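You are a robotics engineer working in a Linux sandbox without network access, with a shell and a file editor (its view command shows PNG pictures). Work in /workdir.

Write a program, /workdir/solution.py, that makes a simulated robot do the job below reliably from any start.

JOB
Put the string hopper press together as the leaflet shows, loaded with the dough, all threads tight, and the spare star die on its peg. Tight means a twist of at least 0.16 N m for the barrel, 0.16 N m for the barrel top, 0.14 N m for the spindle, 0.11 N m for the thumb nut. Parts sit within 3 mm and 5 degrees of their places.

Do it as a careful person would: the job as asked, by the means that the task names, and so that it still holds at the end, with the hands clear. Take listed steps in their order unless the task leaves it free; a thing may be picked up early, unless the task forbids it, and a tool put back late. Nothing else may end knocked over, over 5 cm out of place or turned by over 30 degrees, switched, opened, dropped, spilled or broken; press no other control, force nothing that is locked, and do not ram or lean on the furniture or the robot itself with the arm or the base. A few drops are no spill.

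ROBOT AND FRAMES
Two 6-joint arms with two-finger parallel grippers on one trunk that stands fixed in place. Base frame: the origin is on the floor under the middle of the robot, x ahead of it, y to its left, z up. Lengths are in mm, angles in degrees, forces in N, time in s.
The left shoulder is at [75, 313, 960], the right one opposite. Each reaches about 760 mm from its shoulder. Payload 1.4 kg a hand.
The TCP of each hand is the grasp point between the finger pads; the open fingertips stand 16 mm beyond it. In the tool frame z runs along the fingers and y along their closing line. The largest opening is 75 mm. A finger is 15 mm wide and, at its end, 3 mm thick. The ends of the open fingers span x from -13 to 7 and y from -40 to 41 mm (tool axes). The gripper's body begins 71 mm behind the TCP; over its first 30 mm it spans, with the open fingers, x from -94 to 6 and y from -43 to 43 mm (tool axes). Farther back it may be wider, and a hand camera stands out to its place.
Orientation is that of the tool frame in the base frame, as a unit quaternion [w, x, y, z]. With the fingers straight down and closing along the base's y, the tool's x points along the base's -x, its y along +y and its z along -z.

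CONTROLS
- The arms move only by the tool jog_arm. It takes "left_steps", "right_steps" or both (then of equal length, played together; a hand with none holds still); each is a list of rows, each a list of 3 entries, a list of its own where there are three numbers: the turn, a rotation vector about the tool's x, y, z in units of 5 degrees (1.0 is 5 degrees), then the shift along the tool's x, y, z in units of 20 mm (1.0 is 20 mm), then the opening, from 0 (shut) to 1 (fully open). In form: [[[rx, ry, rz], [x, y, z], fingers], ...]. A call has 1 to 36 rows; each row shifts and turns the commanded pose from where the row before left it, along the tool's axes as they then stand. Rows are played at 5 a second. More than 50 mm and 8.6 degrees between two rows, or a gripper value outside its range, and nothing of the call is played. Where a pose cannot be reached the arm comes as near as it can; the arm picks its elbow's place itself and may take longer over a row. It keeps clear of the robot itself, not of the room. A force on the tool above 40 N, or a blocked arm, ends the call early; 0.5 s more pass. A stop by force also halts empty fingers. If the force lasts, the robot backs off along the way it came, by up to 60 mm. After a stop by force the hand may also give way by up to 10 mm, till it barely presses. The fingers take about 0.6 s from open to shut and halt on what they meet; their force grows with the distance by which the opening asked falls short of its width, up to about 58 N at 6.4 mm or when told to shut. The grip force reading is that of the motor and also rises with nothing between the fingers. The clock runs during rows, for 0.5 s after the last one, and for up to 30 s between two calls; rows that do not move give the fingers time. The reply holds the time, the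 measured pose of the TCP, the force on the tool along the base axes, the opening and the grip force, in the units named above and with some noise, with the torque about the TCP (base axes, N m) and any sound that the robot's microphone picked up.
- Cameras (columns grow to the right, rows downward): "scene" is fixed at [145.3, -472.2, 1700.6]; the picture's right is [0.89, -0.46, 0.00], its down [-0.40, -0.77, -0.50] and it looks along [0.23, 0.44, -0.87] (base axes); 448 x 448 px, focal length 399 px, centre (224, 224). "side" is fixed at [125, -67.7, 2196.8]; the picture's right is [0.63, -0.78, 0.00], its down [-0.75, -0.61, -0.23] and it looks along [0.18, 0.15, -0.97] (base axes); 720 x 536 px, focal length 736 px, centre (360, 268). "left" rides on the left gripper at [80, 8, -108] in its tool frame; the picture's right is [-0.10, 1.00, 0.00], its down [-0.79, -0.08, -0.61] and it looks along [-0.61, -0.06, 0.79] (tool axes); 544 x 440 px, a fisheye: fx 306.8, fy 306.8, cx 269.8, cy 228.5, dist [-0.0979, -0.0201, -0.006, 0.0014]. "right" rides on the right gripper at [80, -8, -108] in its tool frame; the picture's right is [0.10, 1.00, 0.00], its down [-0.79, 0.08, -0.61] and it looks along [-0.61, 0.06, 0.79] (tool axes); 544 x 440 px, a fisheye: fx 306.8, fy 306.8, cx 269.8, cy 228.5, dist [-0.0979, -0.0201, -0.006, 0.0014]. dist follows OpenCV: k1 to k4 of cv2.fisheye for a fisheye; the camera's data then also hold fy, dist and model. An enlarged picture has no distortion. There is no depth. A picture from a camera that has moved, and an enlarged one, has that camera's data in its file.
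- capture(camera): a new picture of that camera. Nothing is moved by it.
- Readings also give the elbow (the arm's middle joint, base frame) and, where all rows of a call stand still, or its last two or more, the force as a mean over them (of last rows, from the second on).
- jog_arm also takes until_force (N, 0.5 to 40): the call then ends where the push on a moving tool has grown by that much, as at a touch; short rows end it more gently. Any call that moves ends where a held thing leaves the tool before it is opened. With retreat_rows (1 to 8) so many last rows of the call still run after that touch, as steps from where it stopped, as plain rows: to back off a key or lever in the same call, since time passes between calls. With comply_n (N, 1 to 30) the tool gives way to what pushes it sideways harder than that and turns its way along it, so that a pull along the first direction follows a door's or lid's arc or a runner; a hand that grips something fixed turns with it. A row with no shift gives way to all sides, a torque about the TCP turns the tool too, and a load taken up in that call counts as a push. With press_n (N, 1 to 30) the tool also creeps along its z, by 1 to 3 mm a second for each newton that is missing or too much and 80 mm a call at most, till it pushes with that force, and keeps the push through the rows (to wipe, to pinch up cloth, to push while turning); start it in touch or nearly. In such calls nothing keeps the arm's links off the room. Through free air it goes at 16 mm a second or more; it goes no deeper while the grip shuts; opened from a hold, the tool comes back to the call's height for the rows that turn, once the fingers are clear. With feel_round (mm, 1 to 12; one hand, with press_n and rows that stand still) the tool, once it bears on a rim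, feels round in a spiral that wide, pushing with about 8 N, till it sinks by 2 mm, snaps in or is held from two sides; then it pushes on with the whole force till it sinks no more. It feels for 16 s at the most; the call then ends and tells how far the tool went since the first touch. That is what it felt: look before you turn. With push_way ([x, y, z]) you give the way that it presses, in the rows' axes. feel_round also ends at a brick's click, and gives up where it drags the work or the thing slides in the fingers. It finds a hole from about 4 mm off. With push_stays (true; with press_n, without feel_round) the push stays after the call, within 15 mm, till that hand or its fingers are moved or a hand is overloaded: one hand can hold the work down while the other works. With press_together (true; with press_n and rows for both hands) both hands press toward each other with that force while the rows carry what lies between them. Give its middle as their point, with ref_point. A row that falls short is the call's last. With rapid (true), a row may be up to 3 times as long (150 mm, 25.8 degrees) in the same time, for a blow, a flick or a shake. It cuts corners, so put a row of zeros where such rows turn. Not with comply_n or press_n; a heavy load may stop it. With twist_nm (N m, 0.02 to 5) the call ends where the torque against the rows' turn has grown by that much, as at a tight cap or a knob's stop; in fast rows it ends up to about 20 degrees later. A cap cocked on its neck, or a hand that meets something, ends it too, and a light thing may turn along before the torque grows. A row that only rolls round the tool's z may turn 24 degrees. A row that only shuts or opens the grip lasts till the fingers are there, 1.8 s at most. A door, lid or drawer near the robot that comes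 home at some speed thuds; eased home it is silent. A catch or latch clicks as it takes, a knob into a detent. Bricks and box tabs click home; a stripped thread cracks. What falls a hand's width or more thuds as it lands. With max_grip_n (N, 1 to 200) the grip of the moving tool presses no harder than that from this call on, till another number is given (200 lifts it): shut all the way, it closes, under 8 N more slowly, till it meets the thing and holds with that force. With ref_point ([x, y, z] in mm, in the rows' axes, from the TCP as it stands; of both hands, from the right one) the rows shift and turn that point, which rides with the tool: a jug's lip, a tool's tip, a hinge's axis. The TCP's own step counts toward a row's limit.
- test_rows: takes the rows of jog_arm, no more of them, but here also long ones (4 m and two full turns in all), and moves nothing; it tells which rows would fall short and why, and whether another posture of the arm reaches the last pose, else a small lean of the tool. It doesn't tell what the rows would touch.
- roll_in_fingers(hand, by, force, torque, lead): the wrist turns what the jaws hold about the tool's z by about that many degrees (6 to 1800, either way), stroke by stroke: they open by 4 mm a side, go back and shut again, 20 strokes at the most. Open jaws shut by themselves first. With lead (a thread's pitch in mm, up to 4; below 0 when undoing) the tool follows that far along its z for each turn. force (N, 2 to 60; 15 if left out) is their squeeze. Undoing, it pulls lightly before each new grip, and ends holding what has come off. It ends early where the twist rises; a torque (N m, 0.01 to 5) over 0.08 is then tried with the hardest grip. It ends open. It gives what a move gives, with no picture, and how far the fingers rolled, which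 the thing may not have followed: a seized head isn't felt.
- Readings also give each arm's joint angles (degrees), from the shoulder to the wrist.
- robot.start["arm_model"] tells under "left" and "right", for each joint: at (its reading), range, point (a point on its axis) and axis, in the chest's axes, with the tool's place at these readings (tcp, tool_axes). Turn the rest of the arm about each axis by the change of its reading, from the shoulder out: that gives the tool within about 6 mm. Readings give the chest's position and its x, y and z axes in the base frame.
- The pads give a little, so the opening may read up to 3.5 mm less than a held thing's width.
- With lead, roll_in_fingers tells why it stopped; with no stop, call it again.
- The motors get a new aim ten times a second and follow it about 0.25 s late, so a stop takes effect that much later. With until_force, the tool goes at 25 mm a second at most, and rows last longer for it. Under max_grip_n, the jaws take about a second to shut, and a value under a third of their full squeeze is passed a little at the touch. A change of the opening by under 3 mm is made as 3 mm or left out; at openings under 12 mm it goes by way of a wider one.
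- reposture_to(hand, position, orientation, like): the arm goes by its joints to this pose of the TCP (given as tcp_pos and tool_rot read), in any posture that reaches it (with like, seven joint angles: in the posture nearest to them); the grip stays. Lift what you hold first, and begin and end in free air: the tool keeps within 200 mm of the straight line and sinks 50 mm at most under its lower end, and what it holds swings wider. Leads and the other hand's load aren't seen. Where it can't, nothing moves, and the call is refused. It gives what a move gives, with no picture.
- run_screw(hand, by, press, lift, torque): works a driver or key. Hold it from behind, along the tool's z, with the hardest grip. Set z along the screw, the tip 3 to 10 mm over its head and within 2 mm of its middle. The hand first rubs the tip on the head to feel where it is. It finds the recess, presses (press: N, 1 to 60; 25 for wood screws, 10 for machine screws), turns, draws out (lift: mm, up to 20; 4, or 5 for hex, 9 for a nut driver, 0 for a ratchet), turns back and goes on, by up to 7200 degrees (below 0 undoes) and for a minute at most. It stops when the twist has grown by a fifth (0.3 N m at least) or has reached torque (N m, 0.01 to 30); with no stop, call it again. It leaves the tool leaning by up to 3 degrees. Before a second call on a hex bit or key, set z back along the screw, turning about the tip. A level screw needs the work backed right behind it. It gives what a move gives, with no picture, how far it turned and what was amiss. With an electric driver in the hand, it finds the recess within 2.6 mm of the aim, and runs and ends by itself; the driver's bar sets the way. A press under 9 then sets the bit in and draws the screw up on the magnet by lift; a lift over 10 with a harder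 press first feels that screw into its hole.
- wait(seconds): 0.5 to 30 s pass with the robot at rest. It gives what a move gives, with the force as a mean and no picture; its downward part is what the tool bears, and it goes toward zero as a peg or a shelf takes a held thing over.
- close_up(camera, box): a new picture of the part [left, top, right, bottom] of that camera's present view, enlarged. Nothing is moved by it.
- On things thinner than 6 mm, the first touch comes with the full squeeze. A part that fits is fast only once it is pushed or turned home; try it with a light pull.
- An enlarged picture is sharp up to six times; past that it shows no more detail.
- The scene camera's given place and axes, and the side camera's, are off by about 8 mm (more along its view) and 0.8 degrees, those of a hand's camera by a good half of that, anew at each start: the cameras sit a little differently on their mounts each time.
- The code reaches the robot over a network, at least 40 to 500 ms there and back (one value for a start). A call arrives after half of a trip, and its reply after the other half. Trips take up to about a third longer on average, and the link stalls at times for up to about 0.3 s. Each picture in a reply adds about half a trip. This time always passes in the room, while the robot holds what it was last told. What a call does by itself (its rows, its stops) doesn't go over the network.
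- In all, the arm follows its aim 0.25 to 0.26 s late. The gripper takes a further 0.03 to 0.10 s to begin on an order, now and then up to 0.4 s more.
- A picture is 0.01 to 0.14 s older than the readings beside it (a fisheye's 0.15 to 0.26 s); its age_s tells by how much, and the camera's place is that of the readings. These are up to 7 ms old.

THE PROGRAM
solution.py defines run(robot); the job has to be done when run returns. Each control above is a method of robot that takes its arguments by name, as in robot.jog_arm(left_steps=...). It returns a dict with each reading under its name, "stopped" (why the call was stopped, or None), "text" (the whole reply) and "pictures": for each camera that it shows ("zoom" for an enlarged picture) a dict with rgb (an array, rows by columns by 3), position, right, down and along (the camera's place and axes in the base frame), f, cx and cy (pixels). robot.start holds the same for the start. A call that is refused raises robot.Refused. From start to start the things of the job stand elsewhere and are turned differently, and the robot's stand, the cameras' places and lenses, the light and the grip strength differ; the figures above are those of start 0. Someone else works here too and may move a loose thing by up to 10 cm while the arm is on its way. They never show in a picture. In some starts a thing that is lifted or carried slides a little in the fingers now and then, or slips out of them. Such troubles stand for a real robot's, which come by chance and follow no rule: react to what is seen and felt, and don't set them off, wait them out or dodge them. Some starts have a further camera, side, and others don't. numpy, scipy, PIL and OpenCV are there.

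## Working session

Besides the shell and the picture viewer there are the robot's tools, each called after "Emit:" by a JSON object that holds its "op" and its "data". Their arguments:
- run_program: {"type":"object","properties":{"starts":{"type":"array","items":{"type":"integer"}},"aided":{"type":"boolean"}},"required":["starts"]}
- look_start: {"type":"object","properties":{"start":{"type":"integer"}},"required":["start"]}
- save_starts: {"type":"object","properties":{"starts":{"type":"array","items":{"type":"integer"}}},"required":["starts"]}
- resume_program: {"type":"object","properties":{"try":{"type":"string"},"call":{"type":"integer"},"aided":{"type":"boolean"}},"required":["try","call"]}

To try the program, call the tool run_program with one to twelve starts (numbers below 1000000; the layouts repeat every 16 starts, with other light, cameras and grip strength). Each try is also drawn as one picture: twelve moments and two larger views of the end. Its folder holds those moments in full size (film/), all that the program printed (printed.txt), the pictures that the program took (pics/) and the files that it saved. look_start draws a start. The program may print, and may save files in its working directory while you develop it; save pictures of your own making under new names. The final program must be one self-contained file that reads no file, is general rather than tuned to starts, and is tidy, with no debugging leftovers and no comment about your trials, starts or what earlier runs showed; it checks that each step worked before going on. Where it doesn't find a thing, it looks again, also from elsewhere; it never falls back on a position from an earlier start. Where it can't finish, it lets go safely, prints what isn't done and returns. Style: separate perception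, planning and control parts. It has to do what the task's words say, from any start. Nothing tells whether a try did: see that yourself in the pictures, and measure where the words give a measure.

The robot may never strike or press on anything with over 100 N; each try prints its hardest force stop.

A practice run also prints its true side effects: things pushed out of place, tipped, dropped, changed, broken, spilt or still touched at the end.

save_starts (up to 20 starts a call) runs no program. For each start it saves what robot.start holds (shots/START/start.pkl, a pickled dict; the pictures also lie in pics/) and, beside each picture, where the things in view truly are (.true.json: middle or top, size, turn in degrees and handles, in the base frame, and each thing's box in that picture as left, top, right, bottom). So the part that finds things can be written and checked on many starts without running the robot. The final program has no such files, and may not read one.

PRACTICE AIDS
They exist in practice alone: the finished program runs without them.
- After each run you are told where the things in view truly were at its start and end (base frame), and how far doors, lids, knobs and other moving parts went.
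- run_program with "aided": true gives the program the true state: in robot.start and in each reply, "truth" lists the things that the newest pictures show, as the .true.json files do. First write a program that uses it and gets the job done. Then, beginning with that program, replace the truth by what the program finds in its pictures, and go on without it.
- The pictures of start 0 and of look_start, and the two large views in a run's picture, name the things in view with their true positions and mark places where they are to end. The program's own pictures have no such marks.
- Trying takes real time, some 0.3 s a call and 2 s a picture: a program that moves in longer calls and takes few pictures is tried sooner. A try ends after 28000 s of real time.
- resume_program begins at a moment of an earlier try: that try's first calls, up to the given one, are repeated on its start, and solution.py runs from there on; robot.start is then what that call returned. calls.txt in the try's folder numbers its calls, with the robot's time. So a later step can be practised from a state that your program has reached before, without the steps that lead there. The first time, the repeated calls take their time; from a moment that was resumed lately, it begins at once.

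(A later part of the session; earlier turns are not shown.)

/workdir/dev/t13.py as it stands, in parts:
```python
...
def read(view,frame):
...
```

```bash
cd /workdir && cat src/36_world.py src/34_reckon.py
```

```text
# How a part may slip in the fingers: by how much it drops, and by how much it pivots.
SLIPS = [(drop, pivot) for pivot in (0, -9, 9, -18, 18) for drop in (0, 7, -7)]


class World:
    """What is known of the table: the press so far, the loose parts, and the bare top."""

    CELL = 5.0

    def __init__(self, reckoner):
        self.reckoner = reckoner
        self.fitted = {}        # the parts in the press, with their poses in the stand's frame
        self.loose = {}         # the other parts, with their poses,
        self.trust = {}         # how sure these are,
        self.sightings = []     # all places where one seemed to be,
        self.refuted = []       # and those where it turned out not to be
        self.homes = {}         # where each part was first taken from
        self.tried = []         # the places and bearings at which a hand has tried the present part
        axes = [np.arange(low, high, self.CELL) for low, high in WORK_AREA]
        self.cells = np.stack(np.meshgrid(*axes, indexing="ij"), -1)
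        self.bare = np.zeros(self.cells.shape[:2], bool)

    @property
    def stand(self):
        return self.reckoner.stand

    @property
    def table(self):
        return self.reckoner.table

    def press(self, without=None, doubted=None):
        """The press as it stands. A doubted part hides what is behind it, but shows no edges."""
        return Group([*STAND.shapes, *(Group(kind.shapes, frame, blank=kind is doubted)
                                       for kind, frame in self.fitted.items()
                                       if kind is not without)], self.stand)

    def others(self, without=None):
        return [waiting(kind, frame) for kind, frame in self.loose.items() if kind is not without]

    def obstacles(self, without=None):
        return [*([] if without is STAND else [self.press(without)]), *self.others(without)]

    def map_bare_table(self, view):
        points = np.c_[self.cells.reshape(-1, 2), np.full(self.bare.size, self.table)]
        green = pick_pixels(view.colour("green"), view.project(points))[:, 0] > 0.6
        steep = unit(view.eye - points)[:, 2] > 0.5
        self.bare |= (green & steep & view.shows(points)).reshape(self.bare.shape)

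    def fix_hand(self, arm, view, doubted=None, slide=4.0, guess=None):
        """Finds the hand's pose against the press from a picture of it. Tells if that worked.

        If the press does not look as expected, it may have slid or turned on the table.
        """
        state = arm.side, arm.joints, arm.play
        guess, enough = (self.stand, 0.82) if guess is None else (guess, 0.9)

        def fit(start, slide, doubt=False):
            press = self.press(doubted=doubted)
            spread = self.reckoner.sight_model(*state)[1]
            if doubt:
                press.pose, spread = start, spread + np.diag([8, 8, 2, 0.5, 0.5, 5]) ** 2
            return fit_edges(view, press, spread, self.others(), slide, 20 if doubt else 14, start)

        seen = best = fit(self.stand, slide)
        for turn, slide in ((0, 4), (0, 20), (-12, 10), (12, 10), (-24, 10), (24, 10)):
            if best.support < enough:
                other = fit(nudged(guess, np.r_[0, 0, 0, UP * turn]), slide, doubt=True)
                best = max(best, other, key=lambda fit: fit.support)
        if best.support > max(seen.support + 0.06, 0.7):
            self.reckoner.allow_for(*state, best.pose)
            seen = fit(best.pose, 0)
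        if seen.support > 0.7:
            self.reckoner.take_in(*state, seen)
            arm.place_view(view)
        return seen.support > 0.7

    def grounding(self, view, kind, frame):
        """How surely a part stands on a tray or the table, and is not one of the leaflet's."""
        middle = np.r_[footing(kind, frame)[:2], self.table + TRAY_FLOOR]
        points = np.array([middle + (kind.radius + margin) * heading(angle)
                           for margin in (8, 16) for angle in range(0, 360, 10)])
        points = points[view.shows(points)
                        & ~Group([waiting(kind, frame), self.press()]).hides(points, view.eye)]
        if len(points) < 8:
            return 1.0
        ground = pick_pixels(view.colour("green", "dark"), view.project(points))
        return ramp(ground.mean(), 0.2, 0.5)

    def sight(self, view, kind, upset):
        """All places in a picture at which a part may be."""
        return [Sighting(kind, righted(frame), score * self.grounding(view, kind, frame))
                for score, frame in search(view, kind, self.table, upset)]

    def fix_part(self, view, kind, slide=10.0):
        """Finds a loose part's exact pose from a close picture. Tells if it is there."""
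        expected = waiting(kind, self.loose[kind])
        rocking = 0.4 if expected.pose[2, 2] == 1 else 4
        turning = 5 if kind.period > 90 or has_fallen(expected.pose) else 0.01
        spread = (slide, slide, 0.6 * slide, rocking, rocking, turning)
        seen = fit_in_depth(view, expected, spread, self.obstacles(kind), slide, 0.85)
        if kind is HANDLE:      # It looks much the same when it lies upside down.
            overturned = waiting(kind, expected.pose @ pose(UP * kind.height, (180, 0, 0)))
            other = fit_in_depth(view, overturned, spread, self.obstacles(kind), slide, 0.85)
            seen = max(seen, other, key=lambda fit: fit.support + 0.04 * has_fallen(fit.pose))
        # From close by, polished steel shows the colours of its surroundings.
        coloured = ("steel" in kind.colours or slide < 5
                    or match_colour(view, kind, Group([], seen.pose), 2)[0] > 0.2)
        there = (seen.support > (0.55 if coloured else 0.8)
                 and (slide < 5 or self.grounding(view, kind, seen.pose) > 0.3))
        if there:
            self.loose[kind] = righted(seen.pose)
        return there

    def fix_height(self, view, kind):
        """Checks how far down its thread a part has come. Tells if it stands on the axis."""
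        body = Group(kind.shapes, self.stand @ self.fitted[kind])
        seen = fit_edges(view, body, (0.3, 0.3, 3, 0.3, 0.3, 0.01), [self.press(kind)], reach=14)
        level = seen.pose[2, 3] - self.table
        if seen.support > 0.55 and abs(level - self.fitted[kind][2, 3]) > 0.8:
            self.fitted[kind][2, 3] = level - 0.3
        return seen.support > 0.55

    def find_in_seat(self, view, kind):
        """Where a part lies in or near its seat, or None; and whether it is truly seated."""
        seat = self.stand @ self.fitted[kind]
        if kind is DOUGH:
            return None, self.holds_dough(view)
        spread = (1.5, 1.5, 3, 2, 2, 5 if kind is HANDLE else 0.01)
        body, press = Group(kind.shapes, seat), [self.press(kind)]
        seen = fit_edges(view, body, spread, press, reach=20)
        if seen.support < 0.55:
            seen = fit_in_depth(view, body, (10, 10, 6, 8, 8, spread[5]), press, 15, 0.85)
        if seen.support < 0.55:
            return None, False
        miss, sight = difference(seen.pose, seat), unit(seat[:3, 3] - view.eye)
        return seen.pose, (norm(np.cross(sight, miss[:3])) < 1.8 and abs(sight @ miss[:3]) < 4
                           and norm(miss[3:5]) < kind.rocking)

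    def holds_dough(self, view):
        """Whether the dough's top shows deep in the barrel, with bare wall above it."""
        top, shares = DOUGH.seat[2] + DOUGH.height, []
        for radius, level in ((12, top), (22, top + 9)):
            circle = [radius * heading(angle) + UP * level for angle in range(0, 360, 10)]
            points = apply(self.stand, circle)
            points = points[view.shows(points) & ~self.press(DOUGH).hides(points, view.eye)]
            if len(points) < 4:
                return False
            shares.append(pick_pixels(view.colour("pale"), view.project(points)).mean())
        return shares[0] > 0.5 > shares[1]

    def fix_square(self, view):
        """Finds how the spindle's square is turned, by the bearing of its level edges."""
        frame = fit_edges(view, Group(SPINDLE.shapes[:1], self.stand @ self.fitted[SPINDLE]),
                          (2, 2, 2, 0.3, 0.3, 0.01), slide=3, reach=10).pose
        square, stud = (view.silhouette(Group([disc(*size)], frame))
                        for size in ((6, 71.5, 79), (3.8, 79.5, 95)))
        pixels = np.argwhere(square > stud)[:, ::-1].astype(float)
        slopes = np.stack([view.sample(pixels + step, 1.4) - view.sample(pixels - step, 1.4)
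                           for step in np.eye(2)], 1).sum(2)
        here, along = (view.on_level(pixels + step, frame[2, 3] + 76)
                       for step in (0, unit(slopes[:, ::-1] * (1, -1))))
        bearings = bearing((along - here).T)
        # Upright edges look like level ones that run along the line of sight.
        across = np.abs(wrap(bearings - bearing(frame[:3, 3] - view.eye), 180)) > 30
        weights = np.linalg.norm(slopes, axis=1) * across
        yaw = max(np.arange(0, 90, 0.5),
                  key=lambda yaw: weights @ np.exp(-(wrap(bearings - yaw, 90) / 3.5) ** 2))
        self.fitted[SPINDLE] = upright(*SPINDLE.seat, yaw - yaw_of(self.stand))

    def find_stand(self, *views):
        """Searches pictures for the stand. Returns the pose that it seems to have, or None."""
        press = replace(STAND, shapes=self.press().shapes)
        for view in views:
            score, frame = search_stand(view, press, self.table)
            if score > 0.45:
                return frame
        return None

    def find_parts(self, view, upset=None):
        """Searches a picture for all loose parts, of which one may have fallen over."""
        for old in self.sightings:
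            if norm(old.middle - view.eye) < 480 and view.shows(around(old.middle, 30)).all():
                old.score *= 0.7
        for kind in (kind for kind in PARTS if kind not in self.fitted):
            for new in self.sight(view, kind, kind is upset):
                new.score *= 1 - 0.6 * ramp(norm(new.pose[:3, 3] - view.eye), 430, 750)
                new.score *= 0.6 ** sum(map(new.repeats, self.refuted))
                same = [new, *filter(new.repeats, self.sightings)]
                self.sightings = [other for other in self.sightings if other not in same]
                self.sightings.append(max(same, key=lambda other: other.score))
        self.weigh_sightings()

    def examine(self, view, kind, upset=None):
        """Searches an enlarged picture of where a part seems to be, which bears that out or not."""
        found = [new for new in self.sight(view, kind, kind is upset) if new.score > SURE]
        if found:
            self.sightings = [other for other in self.sightings if other.kind is not kind]
            self.sightings.append(max(found, key=lambda new: new.score))
        else:
            self.refute(kind)
        self.weigh_sightings()

    def weigh_sightings(self):
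        """Settles on the likeliest place for each loose part."""
        press = self.press()
        self.sightings = [other for other in self.sightings if other.score > 0.2
                          and press.distance([other.middle])[0] > min(0.6 * other.kind.radius, 9)]
        chosen = best_reading(self.sightings)
        self.loose = {sighting.kind: sighting.pose for sighting in chosen}
        self.trust = {sighting.kind: sighting.score for sighting in chosen}

    def knows(self, kind):
        return kind in self.loose and self.trust[kind] > SURE

    def refute(self, kind):
        """A part is not where it was thought to be."""
        self.refuted.append(Sighting(kind, self.loose.pop(kind)))
        self.sightings = [other for other in self.sightings if not other.repeats(self.refuted[-1])]

    def rethink(self, view, kind):
        """A close picture does not show a part as expected. It may lie there another way up."""
        expected = Sighting(kind, self.loose[kind])
        self.refute(kind)
        found = [new for new in self.sight(view, kind, True)
                 if new.score > 0.7 and new.pose[:3, 2] @ expected.pose[:3, 2] < 0.98
                 and norm(new.middle - expected.middle) < 35]
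        if found:
            self.restore(kind, max(found, key=lambda new: new.score).pose)

    def remove(self, kind):
        """A part has been taken from the table. Returns where it was."""
        taken = Sighting(kind, self.loose.pop(kind))
        self.sightings = [other for other in self.sightings if not other.excludes(taken)]
        self.homes.setdefault(kind, footing(kind, taken.pose))
        return taken.pose

    def level_places(self, kind):
        """Places on the trays that are known to be level, since parts have stood there."""
        return [place for other, place in self.homes.items()
                if not other.holder and (other is kind or other.rest == TRAY_FLOOR)]

    def has_room(self, kind, points):
        """Whether a part could lie along these points, clear of the things and of their holders."""
        holders = [Group(other.holder, pose(place)) for other, place in self.homes.items()]
        return Group([*self.obstacles(kind), *holders]).distance(points).min() > 20

    def unseat(self, kind, place):
        """A part is not in its seat: it is higher on its thread, lies near by, or is gone."""
        seat = self.fitted.pop(kind)
        if place is not None:
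            miss = difference(place, self.stand @ seat)
            if kind.pitch and norm(miss[:2]) < 3 and norm(miss[3:5]) < 6:
                self.fitted[kind] = shifted(seat, UP * miss[2])
            else:
                self.restore(kind, righted(place))

    def restore(self, kind, frame):
        """A part has been set down on the table."""
        self.loose[kind], self.trust[kind] = frame, 1.0
        self.sightings.append(Sighting(kind, frame))


def fit_camera_mount(arm, view):
    """Corrects the camera's place on the hand by where it shows the fingers. Tells if it could."""
    hand, view.screens = view.screens[0], []
    about_camera = carry_twist(view.eye, hand.position)
    spread = about_camera @ np.diag([3, 3, 3, 0.3, 0.3, 0.3]) ** 2 @ about_camera.T
    seen = fit_in_depth(view, hand, spread, (), 12, 0.92)
    if seen.support > 0.8:
        arm.mount = inverse(seen.pose) @ view.pose
    arm.place_view(view)
    return seen.support > 0.8


def fit_hold(arm, view, obstacles=()):
    """Finds how the part sits in the fingers, also after it has slid. Tells if it could."""
    shapes, tip = view.screens.pop().shapes, apply(arm.tool, FINGERTIP)

    def fit(frame, spread, slide, reach):
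        axes = carry_twist(tip, frame[:3, 3]) @ np.kron(np.eye(2), arm.tool[:3, :3])
        covariance = axes @ np.diag(np.square(spread)) @ axes.T
        return fit_edges(view, Group(shapes, frame), covariance, obstacles, slide, reach)

    def merit(seen):
        return seen.support - 0.004 * norm(difference(seen.pose, expected))

    expected = arm.tool @ arm.first_hold
    seen = best = fit(expected, (1.5, 1, 1.5, 1, 2, 2), 3, 14)
    for drop, pivot in SLIPS:
        if merit(best) < 0.85:
            start = turned(shifted(expected, -UP * drop), pivot * arm.tool[:3, 1], tip)
            best = max(best, fit(start, (4, 1.5, 4, 1.5, 5, 2), 6, 20), key=merit)
    if merit(best) > merit(seen) + 0.05:
        seen = fit(best.pose, (4, 1.5, 4, 1.5, 5, 2), 0, 10)
        arm.first_hold = inverse(arm.tool) @ seen.pose
    if seen.support > 0.45:
        arm.hold = inverse(arm.tool) @ seen.pose
    arm.place_view(view)
    return seen.support > 0.45


def righted(frame):
    """The pose set quite upright if it leans no more than may be a fault of the fit."""
    return upright(*frame[:3, 3], yaw_of(frame)) if norm(lean_of(frame)) < 5 else frame


def around(point, radius):
    """Points that span a ball, for a picture to take in."""
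    return point + radius * np.vstack([np.eye(3), -np.eye(3)])


# ======================================================================
# Perception: where the hands and the stand truly are
# ======================================================================

SIDES = ("left", "right")
USUAL_TABLE = 720.0
# An arm's errors, six of each: of its joints' zeros, of its foot, of its tool, the joints'
# play, their sag under load, and a slack that holds only near the present posture.
ZEROS, FOOT, TOOL, PLAY, SAG, SLACK = (slice(i, i + 6) for i in range(0, 36, 6))
SLACK_SPREAD = np.array([0.8, 0.8, 0.8, 0.2, 0.2, 0.2])
ERROR_SPREAD = np.r_[[3.0] * 6, 8, 8, 8, 1, 1, 1, 0.7, 0.7, 0.7, 0.4, 0.4, 0.4,
                     [0.08] * 6, [0.1] * 6, SLACK_SPREAD]
STAND_SPREAD = np.array([50, 50, 25, 0.03, 0.03, 20])
USUAL_PLAY = np.array([-0.15, 0, 0, 0, -0.08, -0.08])
STAND_SLOT = slice(72, 78)


class Reckoner:
    """A Kalman filter that learns each arm's errors and the stand's pose from looks at it."""

    def __init__(self, chains):
        self.chains = chains
        self.slots = {side: slice(36 * i, 36 * i + 36) for i, side in enumerate(SIDES)}
        self.errors = np.zeros(72)
        for slot in self.slots.values():
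            self.errors[slot][PLAY] = USUAL_PLAY
        self.stand = upright(0, 0, USUAL_TABLE)
        self.covariance = np.diag(np.r_[ERROR_SPREAD, ERROR_SPREAD, STAND_SPREAD] ** 2)

    @property
    def table(self):
        return self.stand[2, 3]

    def forward(self, side, joints, play):
        """Like Chain.forward, for the true tool; also how its pose hangs on the errors."""
        chain, errors = self.chains[side], self.errors[self.slots[side]]
        lever = chain.forward(joints)[1][2]
        tool, rates, places = chain.forward(
            joints + errors[ZEROS] + errors[PLAY] * play + errors[SAG] * lever)
        tool = shifted(turned(tool, errors[FOOT][3:], places[0]), errors[FOOT][:3])
        axes = np.kron(np.eye(2), tool[:3, :3])
        tool = nudged(tool, axes @ errors[TOOL] + errors[SLACK])
        return tool, rates, places, np.hstack([rates, carry_twist(places[0], tool[:3, 3]), axes,
                                               rates * play, rates * lever, np.eye(6)])

    def note_motion(self, side, degrees):
        """An arm has moved by so many degrees, which wears off what was known of its slack."""
        kept = np.exp(-degrees / 15)
        slack = np.arange(78)[self.slots[side]][SLACK]
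        self.errors[slack] *= kept
        self.covariance[slack] *= kept
        self.covariance[:, slack] *= kept
        self.covariance[slack, slack] += (1 - kept ** 2) * SLACK_SPREAD ** 2

    def doubt_stand(self, shift, turn):
        """The stand may have slid by about this much."""
        self.covariance[STAND_SLOT, STAND_SLOT] += np.diag([shift, shift, 0, 0, 0, turn]) ** 2

    def put_stand(self, frame):
        self.stand = upright(*frame[:2, 3], self.table, yaw_of(frame))
        self.doubt_stand(30, 10)

    def sight_model(self, side, joints, play):
        """How the stand's apparent pose hangs on all errors, and that pose's covariance."""
        tool, _, _, rates = self.forward(side, joints, play)
        matrix = np.zeros((6, 78))
        matrix[:, self.slots[side]] = -carry_twist(tool[:3, 3], self.stand[:3, 3]) @ rates
        matrix[:, STAND_SLOT] = np.eye(6)
        return matrix, matrix @ self.covariance @ matrix.T

    def allow_for(self, side, joints, play, frame):
        """If the arm's errors cannot explain where the stand is seen, it must have moved.

        If that does not explain it either, the errors are known less well than was thought.
        """
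        miss, slot = difference(frame, self.stand), self.slots[side]

        def is_unlikely():
            return miss @ np.linalg.solve(self.sight_model(side, joints, play)[1], miss) > 25

        if is_unlikely():
            self.doubt_stand(2 + norm(miss[:2]), 0.5 + abs(miss[5]))
        if is_unlikely():
            self.covariance[slot, slot] += np.diag(0.1 * ERROR_SPREAD) ** 2

    def take_in(self, side, joints, play, seen):
        """Learns from a fit of the stand that was made with sight_model's covariance.

        The update is iterated, since the errors are too large to act linearly.
        """
        self.allow_for(side, joints, play, seen.pose)
        from_hand = inverse(self.forward(side, joints, play)[0]) @ seen.pose
        errors, stand, change = self.errors, self.stand, np.zeros(78)
        for _ in range(3):
            matrix, spread = self.sight_model(side, joints, play)
            gain = self.covariance @ matrix.T @ np.linalg.inv(spread)
            miss = difference(self.forward(side, joints, play)[0] @ from_hand, self.stand)
            change = gain @ (miss + matrix @ change)
            self.errors, self.stand = errors + change[:72], nudged(stand, change[STAND_SLOT])
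        self.covariance -= gain @ (spread - seen.covariance) @ gain.T
        self.covariance = (self.covariance + self.covariance.T) / 2
```

```bash
cd /workdir && cat src/*.py > solution.py && cp solution.py dev/old/solution_082.py && python3 -c "import ast;ast.parse(open('solution.py').read())" && grep -n -i "truth\|open(\|pickle\|start [0-9]" solution.py | head; wc solution.py
```

```text
  2749  15703 127908 solution.py
```

Emit:
{"op": "run_program", "data": {"starts": [163,171,154,152,164,150,153,161,160,151,157,158]}}

```text
start 163: the program ran to its end; ended at 1827 s after 915 calls; force stops 0; side effects: none; picture: runs/082_start163/film.png
truly, at the start (base frame, mm): press stand middle [533.0, 50.0, 761.0], turned -33.0 degrees; brass die middle [496.0, 263.0, 735.0], turned -86.0 degrees; star die middle [488.0, 367.0, 735.0], turned -86.0 degrees; dough roll middle [564.0, 280.0, 751.0], turned -79.0 degrees; piston middle [434.0, -164.0, 736.0], turned -88.0 degrees; cross handle middle [511.0, -210.0, 731.0], turned -88.0 degrees; barrel middle [589.0, -157.0, 765.0], turned -88.0 degrees; barrel top middle [652.0, 296.0, 742.0], turned -42.0 degrees; spindle middle [594.0, -262.0, 769.0], turned -88.0 degrees; thumb nut middle [439.0, -269.0, 736.0], turned -88.0 degrees; parts tray middle [556.0, 328.0, 727.0], turned -86.0 degrees
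truly, at the end (base frame, mm): press stand middle [462.0, 34.0, 761.0], turned -41.0 degrees; brass die middle [481.0, 18.0, 800.0], turned -115.0 degrees; star die middle [413.0, 76.0, 741.0], turned -127.0 degrees; dough roll middle [483.0, 17.0, 829.0], turned -111.0 degrees; piston middle [482.0, 18.0, 868.0], turned -86.0 degrees; cross handle middle [481.0, 18.0, 961.0], turned -123.0 degrees; barrel middle [481.0, 18.0, 831.0], turned -30.0 degrees; barrel top middle [481.0, 18.0, 880.0], turned -37.0 degrees; spindle middle [481.0, 18.0, 927.0], turned -38.0 degrees; thumb nut middle [481.0, 18.0, 974.0], turned -32.0 degrees; parts tray middle [556.0, 328.0, 727.0], turned -86.0 degrees; parts tray middle [512.0, -220.0, 733.0], turned -88.0 degrees; yellow t-shirt middle [582.0, 650.0, 742.0], its own corners (two of the hem, then the upper outer ends) [[531.0, 626.0, 723.0], [586.0, 656.0, 722.0], [615.0, 588.0, 721.0], [538.0, 765.0, 721.0]], the middle of its top edge [628.0, 685.0, 722.0], 22% lying open
Attempt 1 to fit the piston failed: the piston does not go in.
The press is together, and the star die is on its peg.

start 171: the program ran to its end; ended at 1561 s after 666 calls; force stops 0; side effects: none; picture: runs/082_start171/film.png
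truly, at the start (base frame, mm): press stand middle [514.0, 171.0, 761.0], turned 19.0 degrees; brass die middle [415.0, 355.0, 735.0], turned -90.0 degrees; star die middle [415.0, 460.0, 735.0], turned -90.0 degrees; dough roll middle [536.0, 488.0, 751.0], turned 91.0 degrees; piston middle [410.0, -51.0, 736.0], turned -89.0 degrees; cross handle middle [487.0, -99.0, 731.0], turned -89.0 degrees; barrel middle [565.0, -47.0, 765.0], turned -89.0 degrees; barrel top middle [530.0, 384.0, 742.0], turned -80.0 degrees; spindle middle [568.0, -152.0, 769.0], turned -89.0 degrees; thumb nut middle [413.0, -156.0, 736.0], turned -89.0 degrees; parts tray middle [480.0, 415.0, 727.0], turned -90.0 degrees; parts tray middle [487.0, -109.0, 733.0], turned -89.0 degrees
truly, at the end (base frame, mm): press stand middle [417.0, 129.0, 761.0], turned 20.0 degrees; brass die middle [441.0, 139.0, 800.0], turned -123.0 degrees; star die middle [356.0, 108.0, 741.0], turned -104.0 degrees; dough roll middle [439.0, 137.0, 829.0], turned 46.0 degrees; piston middle [441.0, 139.0, 868.0], turned -67.0 degrees; cross handle middle [440.0, 138.0, 961.0], turned -37.0 degrees; barrel middle [440.0, 138.0, 831.0], turned -19.0 degrees; barrel top middle [440.0, 138.0, 880.0], turned -59.0 degrees; spindle middle [440.0, 138.0, 927.0], turned -37.0 degrees; thumb nut middle [440.0, 138.0, 974.0], turned -9.0 degrees; parts tray middle [480.0, 415.0, 727.0], turned -90.0 degrees; parts tray middle [487.0, -109.0, 733.0], turned -89.0 degrees
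The press is together, and the star die is on its peg.

start 154: the program ran to its end; ended at 1282 s after 665 calls; force stops 0; side effects: none; picture: runs/082_start154/film.png
truly, at the start (base frame, mm): press stand middle [582.0, -41.0, 761.0], turned -111.0 degrees; brass die middle [415.0, 155.0, 735.0], turned -90.0 degrees; star die middle [415.0, 260.0, 735.0], turned -90.0 degrees; dough roll middle [555.0, 287.0, 751.0], turned -38.0 degrees; piston middle [400.0, -246.0, 736.0], turned -88.0 degrees; cross handle middle [477.0, -293.0, 731.0], turned -88.0 degrees; barrel middle [555.0, -240.0, 765.0], turned -88.0 degrees; barrel top middle [590.0, 141.0, 742.0], turned 56.0 degrees; spindle middle [559.0, -345.0, 769.0], turned -88.0 degrees; thumb nut middle [404.0, -351.0, 736.0], turned -88.0 degrees; yellow t-shirt middle [532.0, 550.0, 742.0], its own corners (two of the hem, then the upper outer ends) [[481.0, 526.0, 723.0], [536.0, 556.0, 722.0], [565.0, 488.0, 721.0], [488.0, 665.0, 721.0]], the middle of its top edge [577.0, 585.0, 722.0], 22% lying open; parts tray middle [477.0, -303.0, 733.0], turned -88.0 degrees; parts tray middle [480.0, 215.0, 727.0], turned -90.0 degrees
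truly, at the end (base frame, mm): press stand middle [409.0, -38.0, 761.0], turned -123.0 degrees; brass die middle [395.0, -59.0, 800.0], turned -116.0 degrees; star die middle [444.0, 16.0, 741.0], turned -61.0 degrees; dough roll middle [395.0, -61.0, 829.0], turned -85.0 degrees; piston middle [396.0, -59.0, 868.0], turned -61.0 degrees; cross handle middle [396.0, -59.0, 961.0], turned 9.0 degrees; barrel middle [396.0, -59.0, 831.0], turned 2.0 degrees; barrel top middle [396.0, -59.0, 880.0], turned 68.0 degrees; spindle middle [396.0, -59.0, 927.0], turned 10.0 degrees; thumb nut middle [396.0, -59.0, 974.0], turned 23.0 degrees; parts tray middle [477.0, -303.0, 733.0], turned -88.0 degrees; yellow t-shirt middle [532.0, 550.0, 742.0], its own corners (two of the hem, then the upper outer ends) [[481.0, 526.0, 723.0], [536.0, 556.0, 722.0], [565.0, 488.0, 721.0], [488.0, 665.0, 721.0]], the middle of its top edge [577.0, 585.0, 722.0], 22% lying open; parts tray middle [480.0, 215.0, 727.0], turned -90.0 degrees
The press is together, and the star die is on its peg.

start 152: the program ran to its end; ended at 1523 s after 808 calls; force stops 0; side effects: none; picture: runs/082_start152/film.png
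truly, at the start (base frame, mm): press stand middle [573.0, 78.0, 761.0], turned 6.0 degrees; brass die middle [424.0, 261.0, 735.0], turned -87.0 degrees; star die middle [419.0, 366.0, 735.0], turned -87.0 degrees; dough roll middle [609.0, 389.0, 751.0], turned -113.0 degrees; piston middle [403.0, -140.0, 736.0], turned -96.0 degrees; cross handle middle [473.0, -198.0, 731.0], turned -96.0 degrees; barrel middle [558.0, -156.0, 765.0], turned -96.0 degrees; barrel top middle [518.0, 359.0, 742.0], turned 180.0 degrees; spindle middle [547.0, -260.0, 769.0], turned -96.0 degrees; thumb nut middle [393.0, -245.0, 736.0], turned -96.0 degrees; parts tray middle [486.0, 325.0, 727.0], turned -87.0 degrees; parts tray middle [472.0, -208.0, 733.0], turned -96.0 degrees
truly, at the end (base frame, mm): press stand middle [418.0, 33.0, 761.0], turned 10.0 degrees; brass die middle [443.0, 38.0, 800.0], turned -117.0 degrees; star die middle [356.0, 23.0, 741.0], turned -98.0 degrees; dough roll middle [443.0, 36.0, 829.0], turned -159.0 degrees; piston middle [442.0, 37.0, 868.0], turned -80.0 degrees; cross handle middle [443.0, 37.0, 961.0], turned -128.0 degrees; barrel middle [443.0, 38.0, 831.0], turned -35.0 degrees; barrel top middle [443.0, 38.0, 880.0], turned -167.0 degrees; spindle middle [443.0, 38.0, 927.0], turned -36.0 degrees; thumb nut middle [443.0, 38.0, 974.0], turned -29.0 degrees; parts tray middle [486.0, 325.0, 727.0], turned -87.0 degrees; parts tray middle [472.0, -208.0, 733.0], turned -96.0 degrees; yellow t-shirt middle [532.0, 650.0, 742.0], its own corners (two of the hem, then the upper outer ends) [[481.0, 626.0, 723.0], [536.0, 656.0, 722.0], [565.0, 588.0, 721.0], [488.0, 765.0, 721.0]], the middle of its top edge [578.0, 685.0, 722.0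], 22% lying open
The press is together, and the star die is on its peg.

start 164: the program ran to its end; ended at 1456 s after 724 calls; force stops 0; side effects: none; picture: runs/082_start164/film.png
truly, at the start (base frame, mm): press stand middle [437.0, 146.0, 761.0], turned 25.0 degrees; brass die middle [367.0, 351.0, 735.0], turned -89.0 degrees; star die middle [366.0, 456.0, 735.0], turned -89.0 degrees; dough roll middle [430.0, 410.0, 751.0], turned -108.0 degrees; piston middle [365.0, -53.0, 736.0], turned -90.0 degrees; cross handle middle [440.0, -104.0, 731.0], turned -90.0 degrees; barrel middle [520.0, -54.0, 765.0], turned -90.0 degrees; barrel top middle [526.0, 357.0, 742.0], turned -63.0 degrees; spindle middle [519.0, -159.0, 769.0], turned -90.0 degrees; thumb nut middle [364.0, -158.0, 736.0], turned -90.0 degrees; parts tray middle [431.0, 412.0, 727.0], turned -89.0 degrees; parts tray middle [439.0, -114.0, 733.0], turned -90.0 degrees
truly, at the end (base frame, mm): press stand middle [341.0, 144.0, 761.0], turned 25.0 degrees; brass die middle [363.0, 155.0, 800.0], turned -155.0 degrees; star die middle [282.0, 117.0, 741.0], turned 171.0 degrees; dough roll middle [362.0, 153.0, 829.0], turned -176.0 degrees; piston middle [364.0, 154.0, 868.0], turned -67.0 degrees; cross handle middle [364.0, 155.0, 961.0], turned -27.0 degrees; barrel middle [364.0, 155.0, 831.0], turned 9.0 degrees; barrel top middle [364.0, 155.0, 880.0], turned -37.0 degrees; spindle middle [364.0, 155.0, 927.0], turned -26.0 degrees; thumb nut middle [364.0, 155.0, 974.0], turned -7.0 degrees; parts tray middle [431.0, 412.0, 727.0], turned -89.0 degrees; parts tray middle [439.0, -114.0, 733.0], turned -90.0 degrees; yellow t-shirt middle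 [482.0, 750.0, 742.0], its own corners (two of the hem, then the upper outer ends) [[431.0, 727.0, 723.0], [486.0, 756.0, 722.0], [515.0, 688.0, 721.0], [438.0, 865.0, 721.0]], the middle of its top edge [528.0, 785.0, 722.0], 22% lying open
Attempt 1 to fit the barrel failed: a move was stopped: stopped in row 5 (left hand): the held thing left the tool; the commanded pose is now the measured one.
Attempt 1 to fit the dough failed: a move was stopped: stopped in row 5 (left hand): the held thing left the tool; the commanded pose is now the measured one.
The press is together, and the star die is on its peg.

start 150: the program ran to its end; ended at 1542 s after 720 calls; force stops 0; side effects: none; picture: runs/082_start150/film.png
truly, at the start (base frame, mm): press stand middle [500.0, 110.0, 761.0], turned 93.0 degrees; brass die middle [412.0, 320.0, 735.0], turned -89.0 degrees; star die middle [411.0, 425.0, 735.0], turned -89.0 degrees; dough roll middle [561.0, 414.0, 751.0], turned -116.0 degrees; piston middle [393.0, -106.0, 736.0], turned -88.0 degrees; cross handle middle [469.0, -153.0, 731.0], turned -88.0 degrees; barrel middle [547.0, -101.0, 765.0], turned -88.0 degrees; barrel top middle [514.0, 323.0, 742.0], turned -18.0 degrees; spindle middle [550.0, -206.0, 769.0], turned -88.0 degrees; thumb nut middle [395.0, -211.0, 736.0], turned -88.0 degrees; parts tray middle [477.0, 381.0, 727.0], turned -89.0 degrees; parts tray middle [469.0, -163.0, 733.0], turned -88.0 degrees
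truly, at the end (base frame, mm): press stand middle [387.0, 85.0, 761.0], turned 96.0 degrees; brass die middle [384.0, 109.0, 800.0], turned -122.0 degrees; star die middle [394.0, 21.0, 741.0], turned -146.0 degrees; dough roll middle [386.0, 108.0, 829.0], turned -152.0 degrees; piston middle [385.0, 110.0, 868.0], turned -68.0 degrees; cross handle middle [384.0, 110.0, 961.0], turned -115.0 degrees; barrel middle [384.0, 109.0, 831.0], turned -17.0 degrees; barrel top middle [384.0, 109.0, 880.0], turned 8.0 degrees; spindle middle [384.0, 109.0, 927.0], turned -24.0 degrees; thumb nut middle [384.0, 109.0, 974.0], turned -44.0 degrees; parts tray middle [477.0, 381.0, 727.0], turned -89.0 degrees; parts tray middle [469.0, -163.0, 733.0], turned -88.0 degrees; yellow t-shirt middle [532.0, 700.0, 742.0], its own corners (two of the hem, then the upper outer ends) [[481.0, 676.0, 723.0], [536.0, 706.0, 722.0], [565.0, 638.0, 721.0], [488.0, 815.0, 721.0]], the middle of its top edge [578.0, 735.0, 722.0], 22% lying open
The press is together, and the star die is on its peg.

start 153: the program ran to its end; ended at 1775 s after 849 calls; force stops 0; side effects: none; picture: runs/082_start153/film.png
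truly, at the start (base frame, mm): press stand middle [520.0, 152.0, 761.0], turned -103.0 degrees; brass die middle [368.0, 375.0, 735.0], turned -85.0 degrees; star die middle [359.0, 480.0, 735.0], turned -85.0 degrees; dough roll middle [496.0, 452.0, 751.0], turned 43.0 degrees; piston middle [335.0, -73.0, 736.0], turned -81.0 degrees; cross handle middle [417.0, -111.0, 731.0], turned -81.0 degrees; barrel middle [489.0, -49.0, 765.0], turned -81.0 degrees; barrel top middle [457.0, 348.0, 742.0], turned -107.0 degrees; spindle middle [504.0, -153.0, 769.0], turned -81.0 degrees; thumb nut middle [351.0, -176.0, 736.0], turned -81.0 degrees; parts tray middle [418.0, -121.0, 733.0], turned -81.0 degrees; parts tray middle [427.0, 441.0, 727.0], turned -85.0 degrees
truly, at the end (base frame, mm): press stand middle [331.0, 118.0, 761.0], turned -99.0 degrees; brass die middle [327.0, 93.0, 800.0], turned -136.0 degrees; star die middle [340.0, 181.0, 741.0], turned -78.0 degrees; dough roll middle [329.0, 91.0, 829.0], turned -13.0 degrees; piston middle [326.0, 93.0, 868.0], turned -81.0 degrees; cross handle middle [327.0, 93.0, 961.0], turned 2.0 degrees; barrel middle [327.0, 93.0, 831.0], turned -39.0 degrees; barrel top middle [327.0, 93.0, 880.0], turned -94.0 degrees; spindle middle [327.0, 93.0, 927.0], turned -1.0 degrees; thumb nut middle [327.0, 93.0, 974.0], turned -7.0 degrees; parts tray middle [427.0, 441.0, 727.0], turned -85.0 degrees; parts tray middle [418.0, -121.0, 733.0], turned -81.0 degrees; yellow t-shirt middle [482.0, 750.0, 742.0], its own corners (two of the hem, then the upper outer ends) [[431.0, 727.0, 723.0], [486.0, 756.0, 722.0], [515.0, 688.0, 721.0], [438.0, 865.0, 721.0]], the middle of its top edge [528.0, 785.0, 722.0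], 22% lying open
Attempt 1 to fit the barrel failed: the barrel does not go in.
Attempt 1 to fit the piston failed: a move was stopped: stopped in row 6 (right hand): the held thing left the tool; the commanded pose is now the measured one.
Attempt 2 to fit the piston failed: the piston is not as it was.
Attempt 1 to fit the cross handle failed: a move was stopped: stopped in row 6 (right hand): the held thing left the tool; the commanded pose is now the measured one.
The press is together, and the star die is on its peg.

start 161: the program ran to its end; ended at 1964 s after 1651 calls; force stops 0; side effects: none; picture: runs/082_start161/film.png
truly, at the start (base frame, mm): press stand middle [513.0, 50.0, 761.0], turned -79.0 degrees; brass die middle [312.0, 243.0, 735.0], turned -87.0 degrees; star die middle [307.0, 348.0, 735.0], turned -87.0 degrees; dough roll middle [386.0, 327.0, 751.0], turned -103.0 degrees; piston middle [303.0, -156.0, 736.0], turned -88.0 degrees; cross handle middle [380.0, -203.0, 731.0], turned -88.0 degrees; barrel middle [457.0, -150.0, 765.0], turned -88.0 degrees; barrel top middle [432.0, 233.0, 742.0], turned 72.0 degrees; spindle middle [462.0, -255.0, 769.0], turned -88.0 degrees; thumb nut middle [307.0, -261.0, 736.0], turned -88.0 degrees; parts tray middle [380.0, -213.0, 733.0], turned -88.0 degrees; parts tray middle [374.0, 306.0, 727.0], turned -87.0 degrees; leaflet middle [720.0, 109.0, 853.0], turned -92.0 degrees
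truly, at the end (base frame, mm): press stand middle [323.0, 33.0, 761.0], turned -91.0 degrees; brass die middle [342.0, 4.0, 804.0], turned -128.0 degrees; star die middle [323.0, 97.0, 741.0], turned 171.0 degrees; dough roll middle [386.0, 327.0, 751.0], turned -103.0 degrees; piston middle [303.0, -156.0, 736.0], turned -88.0 degrees; cross handle middle [380.0, -203.0, 731.0], turned -88.0 degrees; barrel middle [462.0, -123.0, 765.0], turned -100.0 degrees; barrel top middle [432.0, 233.0, 742.0], turned 72.0 degrees; spindle middle [462.0, -255.0, 769.0], turned -88.0 degrees; thumb nut middle [307.0, -261.0, 736.0], turned -88.0 degrees; parts tray middle [374.0, 306.0, 727.0], turned -87.0 degrees; parts tray middle [380.0, -213.0, 733.0], turned -88.0 degrees; yellow t-shirt middle [432.0, 650.0, 742.0], its own corners (two of the hem, then the upper outer ends) [[381.0, 627.0, 723.0], [436.0, 656.0, 722.0], [465.0, 588.0, 721.0], [388.0, 765.0, 721.0]], the middle of its top edge [478.0, 685.0, 722.0], 22% lying open
Attempt 1 to fit the brass die failed: a move was stopped: stopped in row 15 (left hand): the held thing left the tool; the commanded pose is now the measured one.
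Attempt 1 to fit the barrel failed: the barrel does not go in.
Attempt 2 to fit the barrel failed: the barrel does not go in.
Attempt 3 to fit the barrel failed: the barrel does not go in.
Attempt 4 to fit the barrel failed: the barrel does not go in.
Attempt 5 to fit the barrel failed: the barrel does not go in.
Attempt 6 to fit the barrel failed: the barrel does not go in.
Attempt 7 to fit the barrel failed: the barrel does not go in.
Attempt 8 to fit the barrel failed: the barrel does not go in.
Attempt 9 to fit the barrel failed: the barrel does not go in.
Attempt 10 to fit the barrel failed: the barrel does not go in.
Attempt 11 to fit the barrel failed: the barrel does not go in.
Attempt 12 to fit the barrel failed: the barrel does not go in.
Attempt 13 to fit the barrel failed: the barrel does not go in.
Attempt 14 to fit the barrel failed: the barrel does not go in.
Stopped: it was not possible to fit the barrel. Not done: barrel, dough, piston, barrel top, spindle, cross handle, thumb nut

start 160: the program ran to its end; ended at 1397 s after 668 calls; force stops 0; side effects: none; picture: runs/082_start160/film.png
truly, at the start (base frame, mm): press stand middle [520.0, 114.0, 761.0], turned 172.0 degrees; brass die middle [444.0, 320.0, 735.0], turned -93.0 degrees; star die middle [449.0, 424.0, 735.0], turned -93.0 degrees; dough roll middle [569.0, 418.0, 751.0], turned -93.0 degrees; piston middle [403.0, -112.0, 736.0], turned -83.0 degrees; cross handle middle [483.0, -152.0, 731.0], turned -83.0 degrees; barrel middle [556.0, -93.0, 765.0], turned -83.0 degrees; barrel top middle [590.0, 335.0, 742.0], turned -64.0 degrees; spindle middle [569.0, -197.0, 769.0], turned -83.0 degrees; thumb nut middle [416.0, -216.0, 736.0], turned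 -83.0 degrees; parts tray middle [512.0, 376.0, 727.0], turned -93.0 degrees; parts tray middle [484.0, -162.0, 733.0], turned -83.0 degrees
truly, at the end (base frame, mm): press stand middle [400.0, 72.0, 761.0], turned 172.0 degrees; brass die middle [375.0, 76.0, 800.0], turned -132.0 degrees; star die middle [462.0, 63.0, 741.0], turned -142.0 degrees; dough roll middle [374.0, 75.0, 829.0], turned -142.0 degrees; piston middle [376.0, 76.0, 868.0], turned -61.0 degrees; cross handle middle [375.0, 76.0, 961.0], turned -92.0 degrees; barrel middle [375.0, 76.0, 831.0], turned 5.0 degrees; barrel top middle [375.0, 76.0, 880.0], turned -47.0 degrees; spindle middle [375.0, 76.0, 927.0], turned -4.0 degrees; thumb nut middle [375.0, 76.0, 974.0], turned -13.0 degrees; parts tray middle [512.0, 376.0, 727.0], turned -93.0 degrees; parts tray middle [484.0, -162.0, 733.0], turned -83.0 degrees; yellow t-shirt middle [532.0, 700.0, 742.0], its own corners (two of the hem, then the upper outer ends) [[481.0, 676.0, 723.0], [536.0, 706.0, 722.0], [565.0, 638.0, 721.0], [488.0, 815.0, 721.0]], the middle of its top edge [578.0, 735.0, 722.0], 22% lying open
The press is together, and the star die is on its peg.

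start 151: the program ran to its end; ended at 413 s after 266 calls; force stops 0; side effects: press star is still touched; picture: runs/082_start151/film.png
truly, at the start (base frame, mm): press stand middle [548.0, -3.0, 761.0], turned 130.0 degrees; brass die middle [441.0, 221.0, 735.0], turned -94.0 degrees; star die middle [449.0, 326.0, 735.0], turned -94.0 degrees; dough roll middle [569.0, 316.0, 751.0], turned -94.0 degrees; piston middle [403.0, -216.0, 736.0], turned -89.0 degrees; cross handle middle [479.0, -264.0, 731.0], turned -89.0 degrees; barrel middle [558.0, -213.0, 765.0], turned -89.0 degrees; barrel top middle [588.0, 246.0, 742.0], turned -8.0 degrees; spindle middle [560.0, -318.0, 769.0], turned -89.0 degrees; thumb nut middle [405.0, -321.0, 736.0], turned -89.0 degrees; yellow t-shirt middle [532.0, 600.0, 742.0], its own corners (two of the hem, then the upper outer ends) [[481.0, 576.0, 723.0], [536.0, 606.0, 722.0], [565.0, 538.0, 721.0], [488.0, 715.0, 721.0]], the middle of its top edge [578.0, 635.0, 722.0], 22% lying open; parts tray middle [511.0, 276.0, 727.0], turned -94.0 degrees; parts tray middle [479.0, -274.0, 733.0], turned -89.0 degrees
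truly, at the end (base frame, mm): press stand middle [497.0, -38.0, 761.0], turned 142.0 degrees; brass die middle [442.0, 221.0, 735.0], turned -94.0 degrees; star die middle [311.0, 410.0, 951.0], turned -109.0 degrees; dough roll middle [569.0, 316.0, 751.0], turned -94.0 degrees; piston middle [403.0, -216.0, 736.0], turned -89.0 degrees; cross handle middle [479.0, -264.0, 731.0], turned -89.0 degrees; barrel middle [558.0, -213.0, 765.0], turned -89.0 degrees; barrel top middle [588.0, 246.0, 742.0], turned -8.0 degrees; spindle middle [560.0, -318.0, 769.0], turned -89.0 degrees; thumb nut middle [405.0, -321.0, 736.0], turned -89.0 degrees; parts tray middle [479.0, -274.0, 733.0], turned -89.0 degrees; parts tray middle [511.0, 276.0, 727.0], turned -94.0 degrees; yellow t-shirt middle [532.0, 600.0, 742.0], its own corners (two of the hem, then the upper outer ends) [[481.0, 576.0, 723.0], [536.0, 606.0, 722.0], [565.0, 538.0, 721.0], [488.0, 715.0, 721.0]], the middle of its top edge [578.0, 635.0, 722.0], 22% lying open
fit the star die failed: a pose is out of reach.
Attempt 6 to fit the star die failed: the star die cannot be brought to its place.
Attempt 7 to fit the star die failed: a pose is out of reach.
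Attempt 8 to fit the star die failed: a pose is out of reach.
Attempt 9 to fit the star die failed: a pose is out of reach.
Attempt 10 to fit the star die failed: a pose is out of reach.
Attempt 11 to fit the star die failed: a pose is out of reach.
Attempt 12 to fit the star die failed: a pose is out of reach.
Attempt 13 to fit the star die failed: a pose is out of reach.
Attempt 14 to fit the star die failed: a pose is out of reach.
Stopped: it was not possible to fit the star die. Not done: star die, brass die, barrel, dough, piston, barrel top, spindle, cross handle, thumb nut
Attempt 1 to set a part down failed: a pose is out of reach.
Attempt 2 to set a part down failed: a pose is out of reach.
Attempt 3 to set a part down failed: a pose is out of reach.
Attempt 4 to set a part down failed: a pose is out of reach.
Attempt 5 to set a part down failed: a pose is out of reach.
Attempt 6 to set a part down failed: a pose is out of reach.
Attempt 7 to set a part down failed: a pose is out of reach.
Attempt 8 to set a part down failed: a pose is out of reach.
Attempt 9 to set a part down failed: a pose is out of reach.
Attempt 10 to set a part down failed: a pose is out of reach.
Attempt 11 to set a part down failed: a pose is out of reach.
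Attempt 12 to set a part down failed: a pose is out of reach.
Attempt 13 to set a part down failed: a pose is out of reach.
Attempt 14 to set a part down failed: a pose is out of reach.
Attempt 1 to set a part down failed: a pose is out of reach.
Attempt 2 to set a part down failed: a pose is out of reach.
Attempt 3 to set a part down failed: a pose is out of reach.
Attempt 4 to set a part down failed: a pose is out of reach.
Attempt 5 to set a part down failed: a pose is out of reach.
Attempt 6 to set a part down failed: a pose is out of reach.
Attempt 7 to set a part down failed: a pose is out of reach.
Attempt 8 to set a part down failed: a pose is out of reach.
Attempt 9 to set a part down failed: a pose is out of reach.
Attempt 10 to set a part down failed: a pose is out of reach.
Attempt 11 to set a part down failed: a pose is out of reach.
Attempt 12 to set a part down failed: a pose is out of reach.
Attempt 13 to set a part down failed: a pose is out of reach.
Attempt 14 to set a part down failed: a pose is out of reach.

start 157: the program ran to its end; ended at 1369 s after 693 calls; force stops 0; side effects: none; picture: runs/082_start157/film.png
truly, at the start (base frame, mm): press stand middle [530.0, -40.0, 761.0], turned 172.0 degrees; brass die middle [370.0, 173.0, 735.0], turned -92.0 degrees; star die middle [374.0, 278.0, 735.0], turned -92.0 degrees; dough roll middle [471.0, 287.0, 751.0], turned -19.0 degrees; piston middle [332.0, -216.0, 736.0], turned -92.0 degrees; cross handle middle [405.0, -269.0, 731.0], turned -92.0 degrees; barrel middle [487.0, -222.0, 765.0], turned -92.0 degrees; barrel top middle [543.0, 153.0, 742.0], turned -124.0 degrees; spindle middle [483.0, -327.0, 769.0], turned -92.0 degrees; thumb nut middle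 [328.0, -321.0, 736.0], turned -92.0 degrees; parts tray middle [437.0, 231.0, 727.0], turned -92.0 degrees; parts tray middle [405.0, -279.0, 733.0], turned -92.0 degrees
truly, at the end (base frame, mm): press stand middle [375.0, -29.0, 761.0], turned 175.0 degrees; brass die middle [350.0, -27.0, 800.0], turned -118.0 degrees; star die middle [438.0, -35.0, 741.0], turned -130.0 degrees; dough roll middle [350.0, -29.0, 829.0], turned -62.0 degrees; piston middle [350.0, -27.0, 868.0], turned -66.0 degrees; cross handle middle [350.0, -27.0, 961.0], turned -167.0 degrees; barrel middle [350.0, -27.0, 831.0], turned 0.0 degrees; barrel top middle [350.0, -27.0, 880.0], turned -104.0 degrees; spindle middle [350.0, -27.0, 927.0], turned 15.0 degrees; thumb nut middle [350.0, -27.0, 974.0], turned 20.0 degrees; parts tray middle [405.0, -279.0, 733.0], turned -92.0 degrees; yellow t-shirt middle [482.0, 550.0, 742.0], its own corners (two of the hem, then the upper outer ends) [[431.0, 527.0, 723.0], [486.0, 556.0, 722.0], [515.0, 488.0, 721.0], [438.0, 665.0, 721.0]], the middle of its top edge [527.0, 585.0, 722.0], 22% lying open; parts tray middle [437.0, 231.0, 727.0], turned -92.0 degrees
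The press is together, and the star die is on its peg.

start 158: the program ran to its end; ended at 1394 s after 780 calls; force stops 0; side effects: none; picture: runs/082_start158/film.png
truly, at the start (base frame, mm): press stand middle [543.0, 121.0, 761.0], turned -176.0 degrees; brass die middle [439.0, 295.0, 735.0], turned -88.0 degrees; star die middle [435.0, 399.0, 735.0], turned -88.0 degrees; dough roll middle [508.0, 376.0, 751.0], turned 164.0 degrees; piston middle [398.0, -116.0, 736.0], turned -89.0 degrees; cross handle middle [474.0, -165.0, 731.0], turned -89.0 degrees; barrel middle [553.0, -114.0, 765.0], turned -89.0 degrees; barrel top middle [586.0, 316.0, 742.0], turned 177.0 degrees; spindle middle [555.0, -219.0, 769.0], turned -89.0 degrees; thumb nut middle [400.0, -221.0, 736.0], turned -89.0 degrees; parts tray middle [502.0, 357.0, 727.0], turned -88.0 degrees; parts tray middle [474.0, -175.0, 733.0], turned -89.0 degrees
truly, at the end (base frame, mm): press stand middle [410.0, 60.0, 761.0], turned -167.0 degrees; brass die middle [385.0, 55.0, 800.0], turned -125.0 degrees; star die middle [472.0, 75.0, 741.0], turned -132.0 degrees; dough roll middle [386.0, 55.0, 829.0], turned 117.0 degrees; piston middle [385.0, 55.0, 868.0], turned -70.0 degrees; cross handle middle [386.0, 54.0, 961.0], turned -109.0 degrees; barrel middle [385.0, 54.0, 831.0], turned -3.0 degrees; barrel top middle [385.0, 54.0, 880.0], turned -166.0 degrees; spindle middle [385.0, 54.0, 927.0], turned -19.0 degrees; thumb nut middle [385.0, 54.0, 974.0], turned -21.0 degrees; parts tray middle [502.0, 357.0, 727.0], turned -88.0 degrees; parts tray middle [474.0, -175.0, 733.0], turned -89.0 degrees; yellow t-shirt middle [532.0, 700.0, 742.0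], its own corners (two of the hem, then the upper outer ends) [[481.0, 677.0, 723.0], [536.0, 706.0, 722.0], [564.0, 638.0, 721.0], [488.0, 815.0, 721.0]], the middle of its top edge [577.0, 735.0, 722.0], 22% lying open
The press is together, and the star die is on its peg.
```

```bash
cd /workdir && cat runs/082_start151/printed.txt | head -12; ls runs/082_start151 runs/082_start161; ls runs/082_start161/pics | wc -l; head -c 1500 runs/082_start151/calls.txt
```

```text
Attempt 1 to fit the star die failed: the star die cannot be brought to its place.
Attempt 2 to fit the star die failed: the star die cannot be brought to its place.
Attempt 3 to fit the star die failed: a pose is out of reach.
Attempt 4 to fit the star die failed: the star die cannot be brought to its place.
Attempt 5 to fit the star die failed: a pose is out of reach.
Attempt 6 to fit the star die failed: the star die cannot be brought to its place.
Attempt 7 to fit the star die failed: a pose is out of reach.
Attempt 8 to fit the star die failed: a pose is out of reach.
Attempt 9 to fit the star die failed: a pose is out of reach.
Attempt 10 to fit the star die failed: a pose is out of reach.
Attempt 11 to fit the star die failed: a pose is out of reach.
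Attempt 12 to fit the star die failed: a pose is out of reach.
runs/082_start151:
calls.txt
film
film.png
pics
printed.txt
solution.py

runs/082_start161:
calls.txt
film
film.png
pics
printed.txt
solution.py
584
1 1.7 s reposture_to
2 4.3 s jog_arm
3 5.2 s reposture_to
4 10.0 s jog_arm
5 10.2 s close_up
6 10.7 s capture
7 13.8 s close_up
8 15.1 s reposture_to
9 17.9 s jog_arm
10 18.1 s close_up
11 19.3 s reposture_to
12 23.1 s jog_arm
13 23.3 s close_up
14 24.6 s reposture_to
15 28.5 s jog_arm
16 28.8 s close_up
17 29.9 s reposture_to
18 33.8 s jog_arm
19 34.1 s close_up
20 35.3 s reposture_to
21 39.1 s jog_arm
22 40.1 s reposture_to
23 44.3 s jog_arm
24 44.5 s close_up
25 44.9 s capture
26 48.0 s close_up
27 49.3 s reposture_to
28 52.1 s jog_arm
29 52.3 s close_up
30 53.4 s reposture_to
31 57.0 s jog_arm
32 57.2 s close_up
33 58.6 s reposture_to
34 62.5 s jog_arm
35 62.7 s close_up
36 63.9 s reposture_to
37 67.5 s jog_arm
38 67.8 s close_up
39 69.1 s reposture_to
40 72.5 s jog_arm
41 72.8 s capture
42 74.0 s reposture_to
43 77.1 s jog_arm
44 77.3 s capture
45 79.5 s reposture_to
46 82.9 s jog_arm
47 83.8 s reposture_to
48 87.9 s jog_arm
49 88.2 s capture
50 89.3 s reposture_to
51 92.3 s jog_arm
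52 92.6 s capture
53 95.0 s reposture_to
54 98.0 s jog_arm
55 99.5 s reposture_to
56 103.9 s jog_arm
57 104.1 s close_up
58 106.7 s jog_arm
59 107.9 s jog_arm
60 108.9 s reposture_to
61 110.5 s jog_arm
62 112.2 s jog_arm
63 113.6 s jog_arm
64 114.9 s jog_arm
65 116.2 s jog_arm
66 117.7 s jog_arm
67 119.0 s jog_arm
68 120.4 s jog_arm
69 121.8 s jog_arm
70 123.5 s jog_arm
71 125.0 s jog_arm
72 127.4 s jog_arm
73 127.6 s close_up
74 130.8 s jog_arm
75 135.2 s jog_arm
76 135.4 s close_up
77 137.8
```

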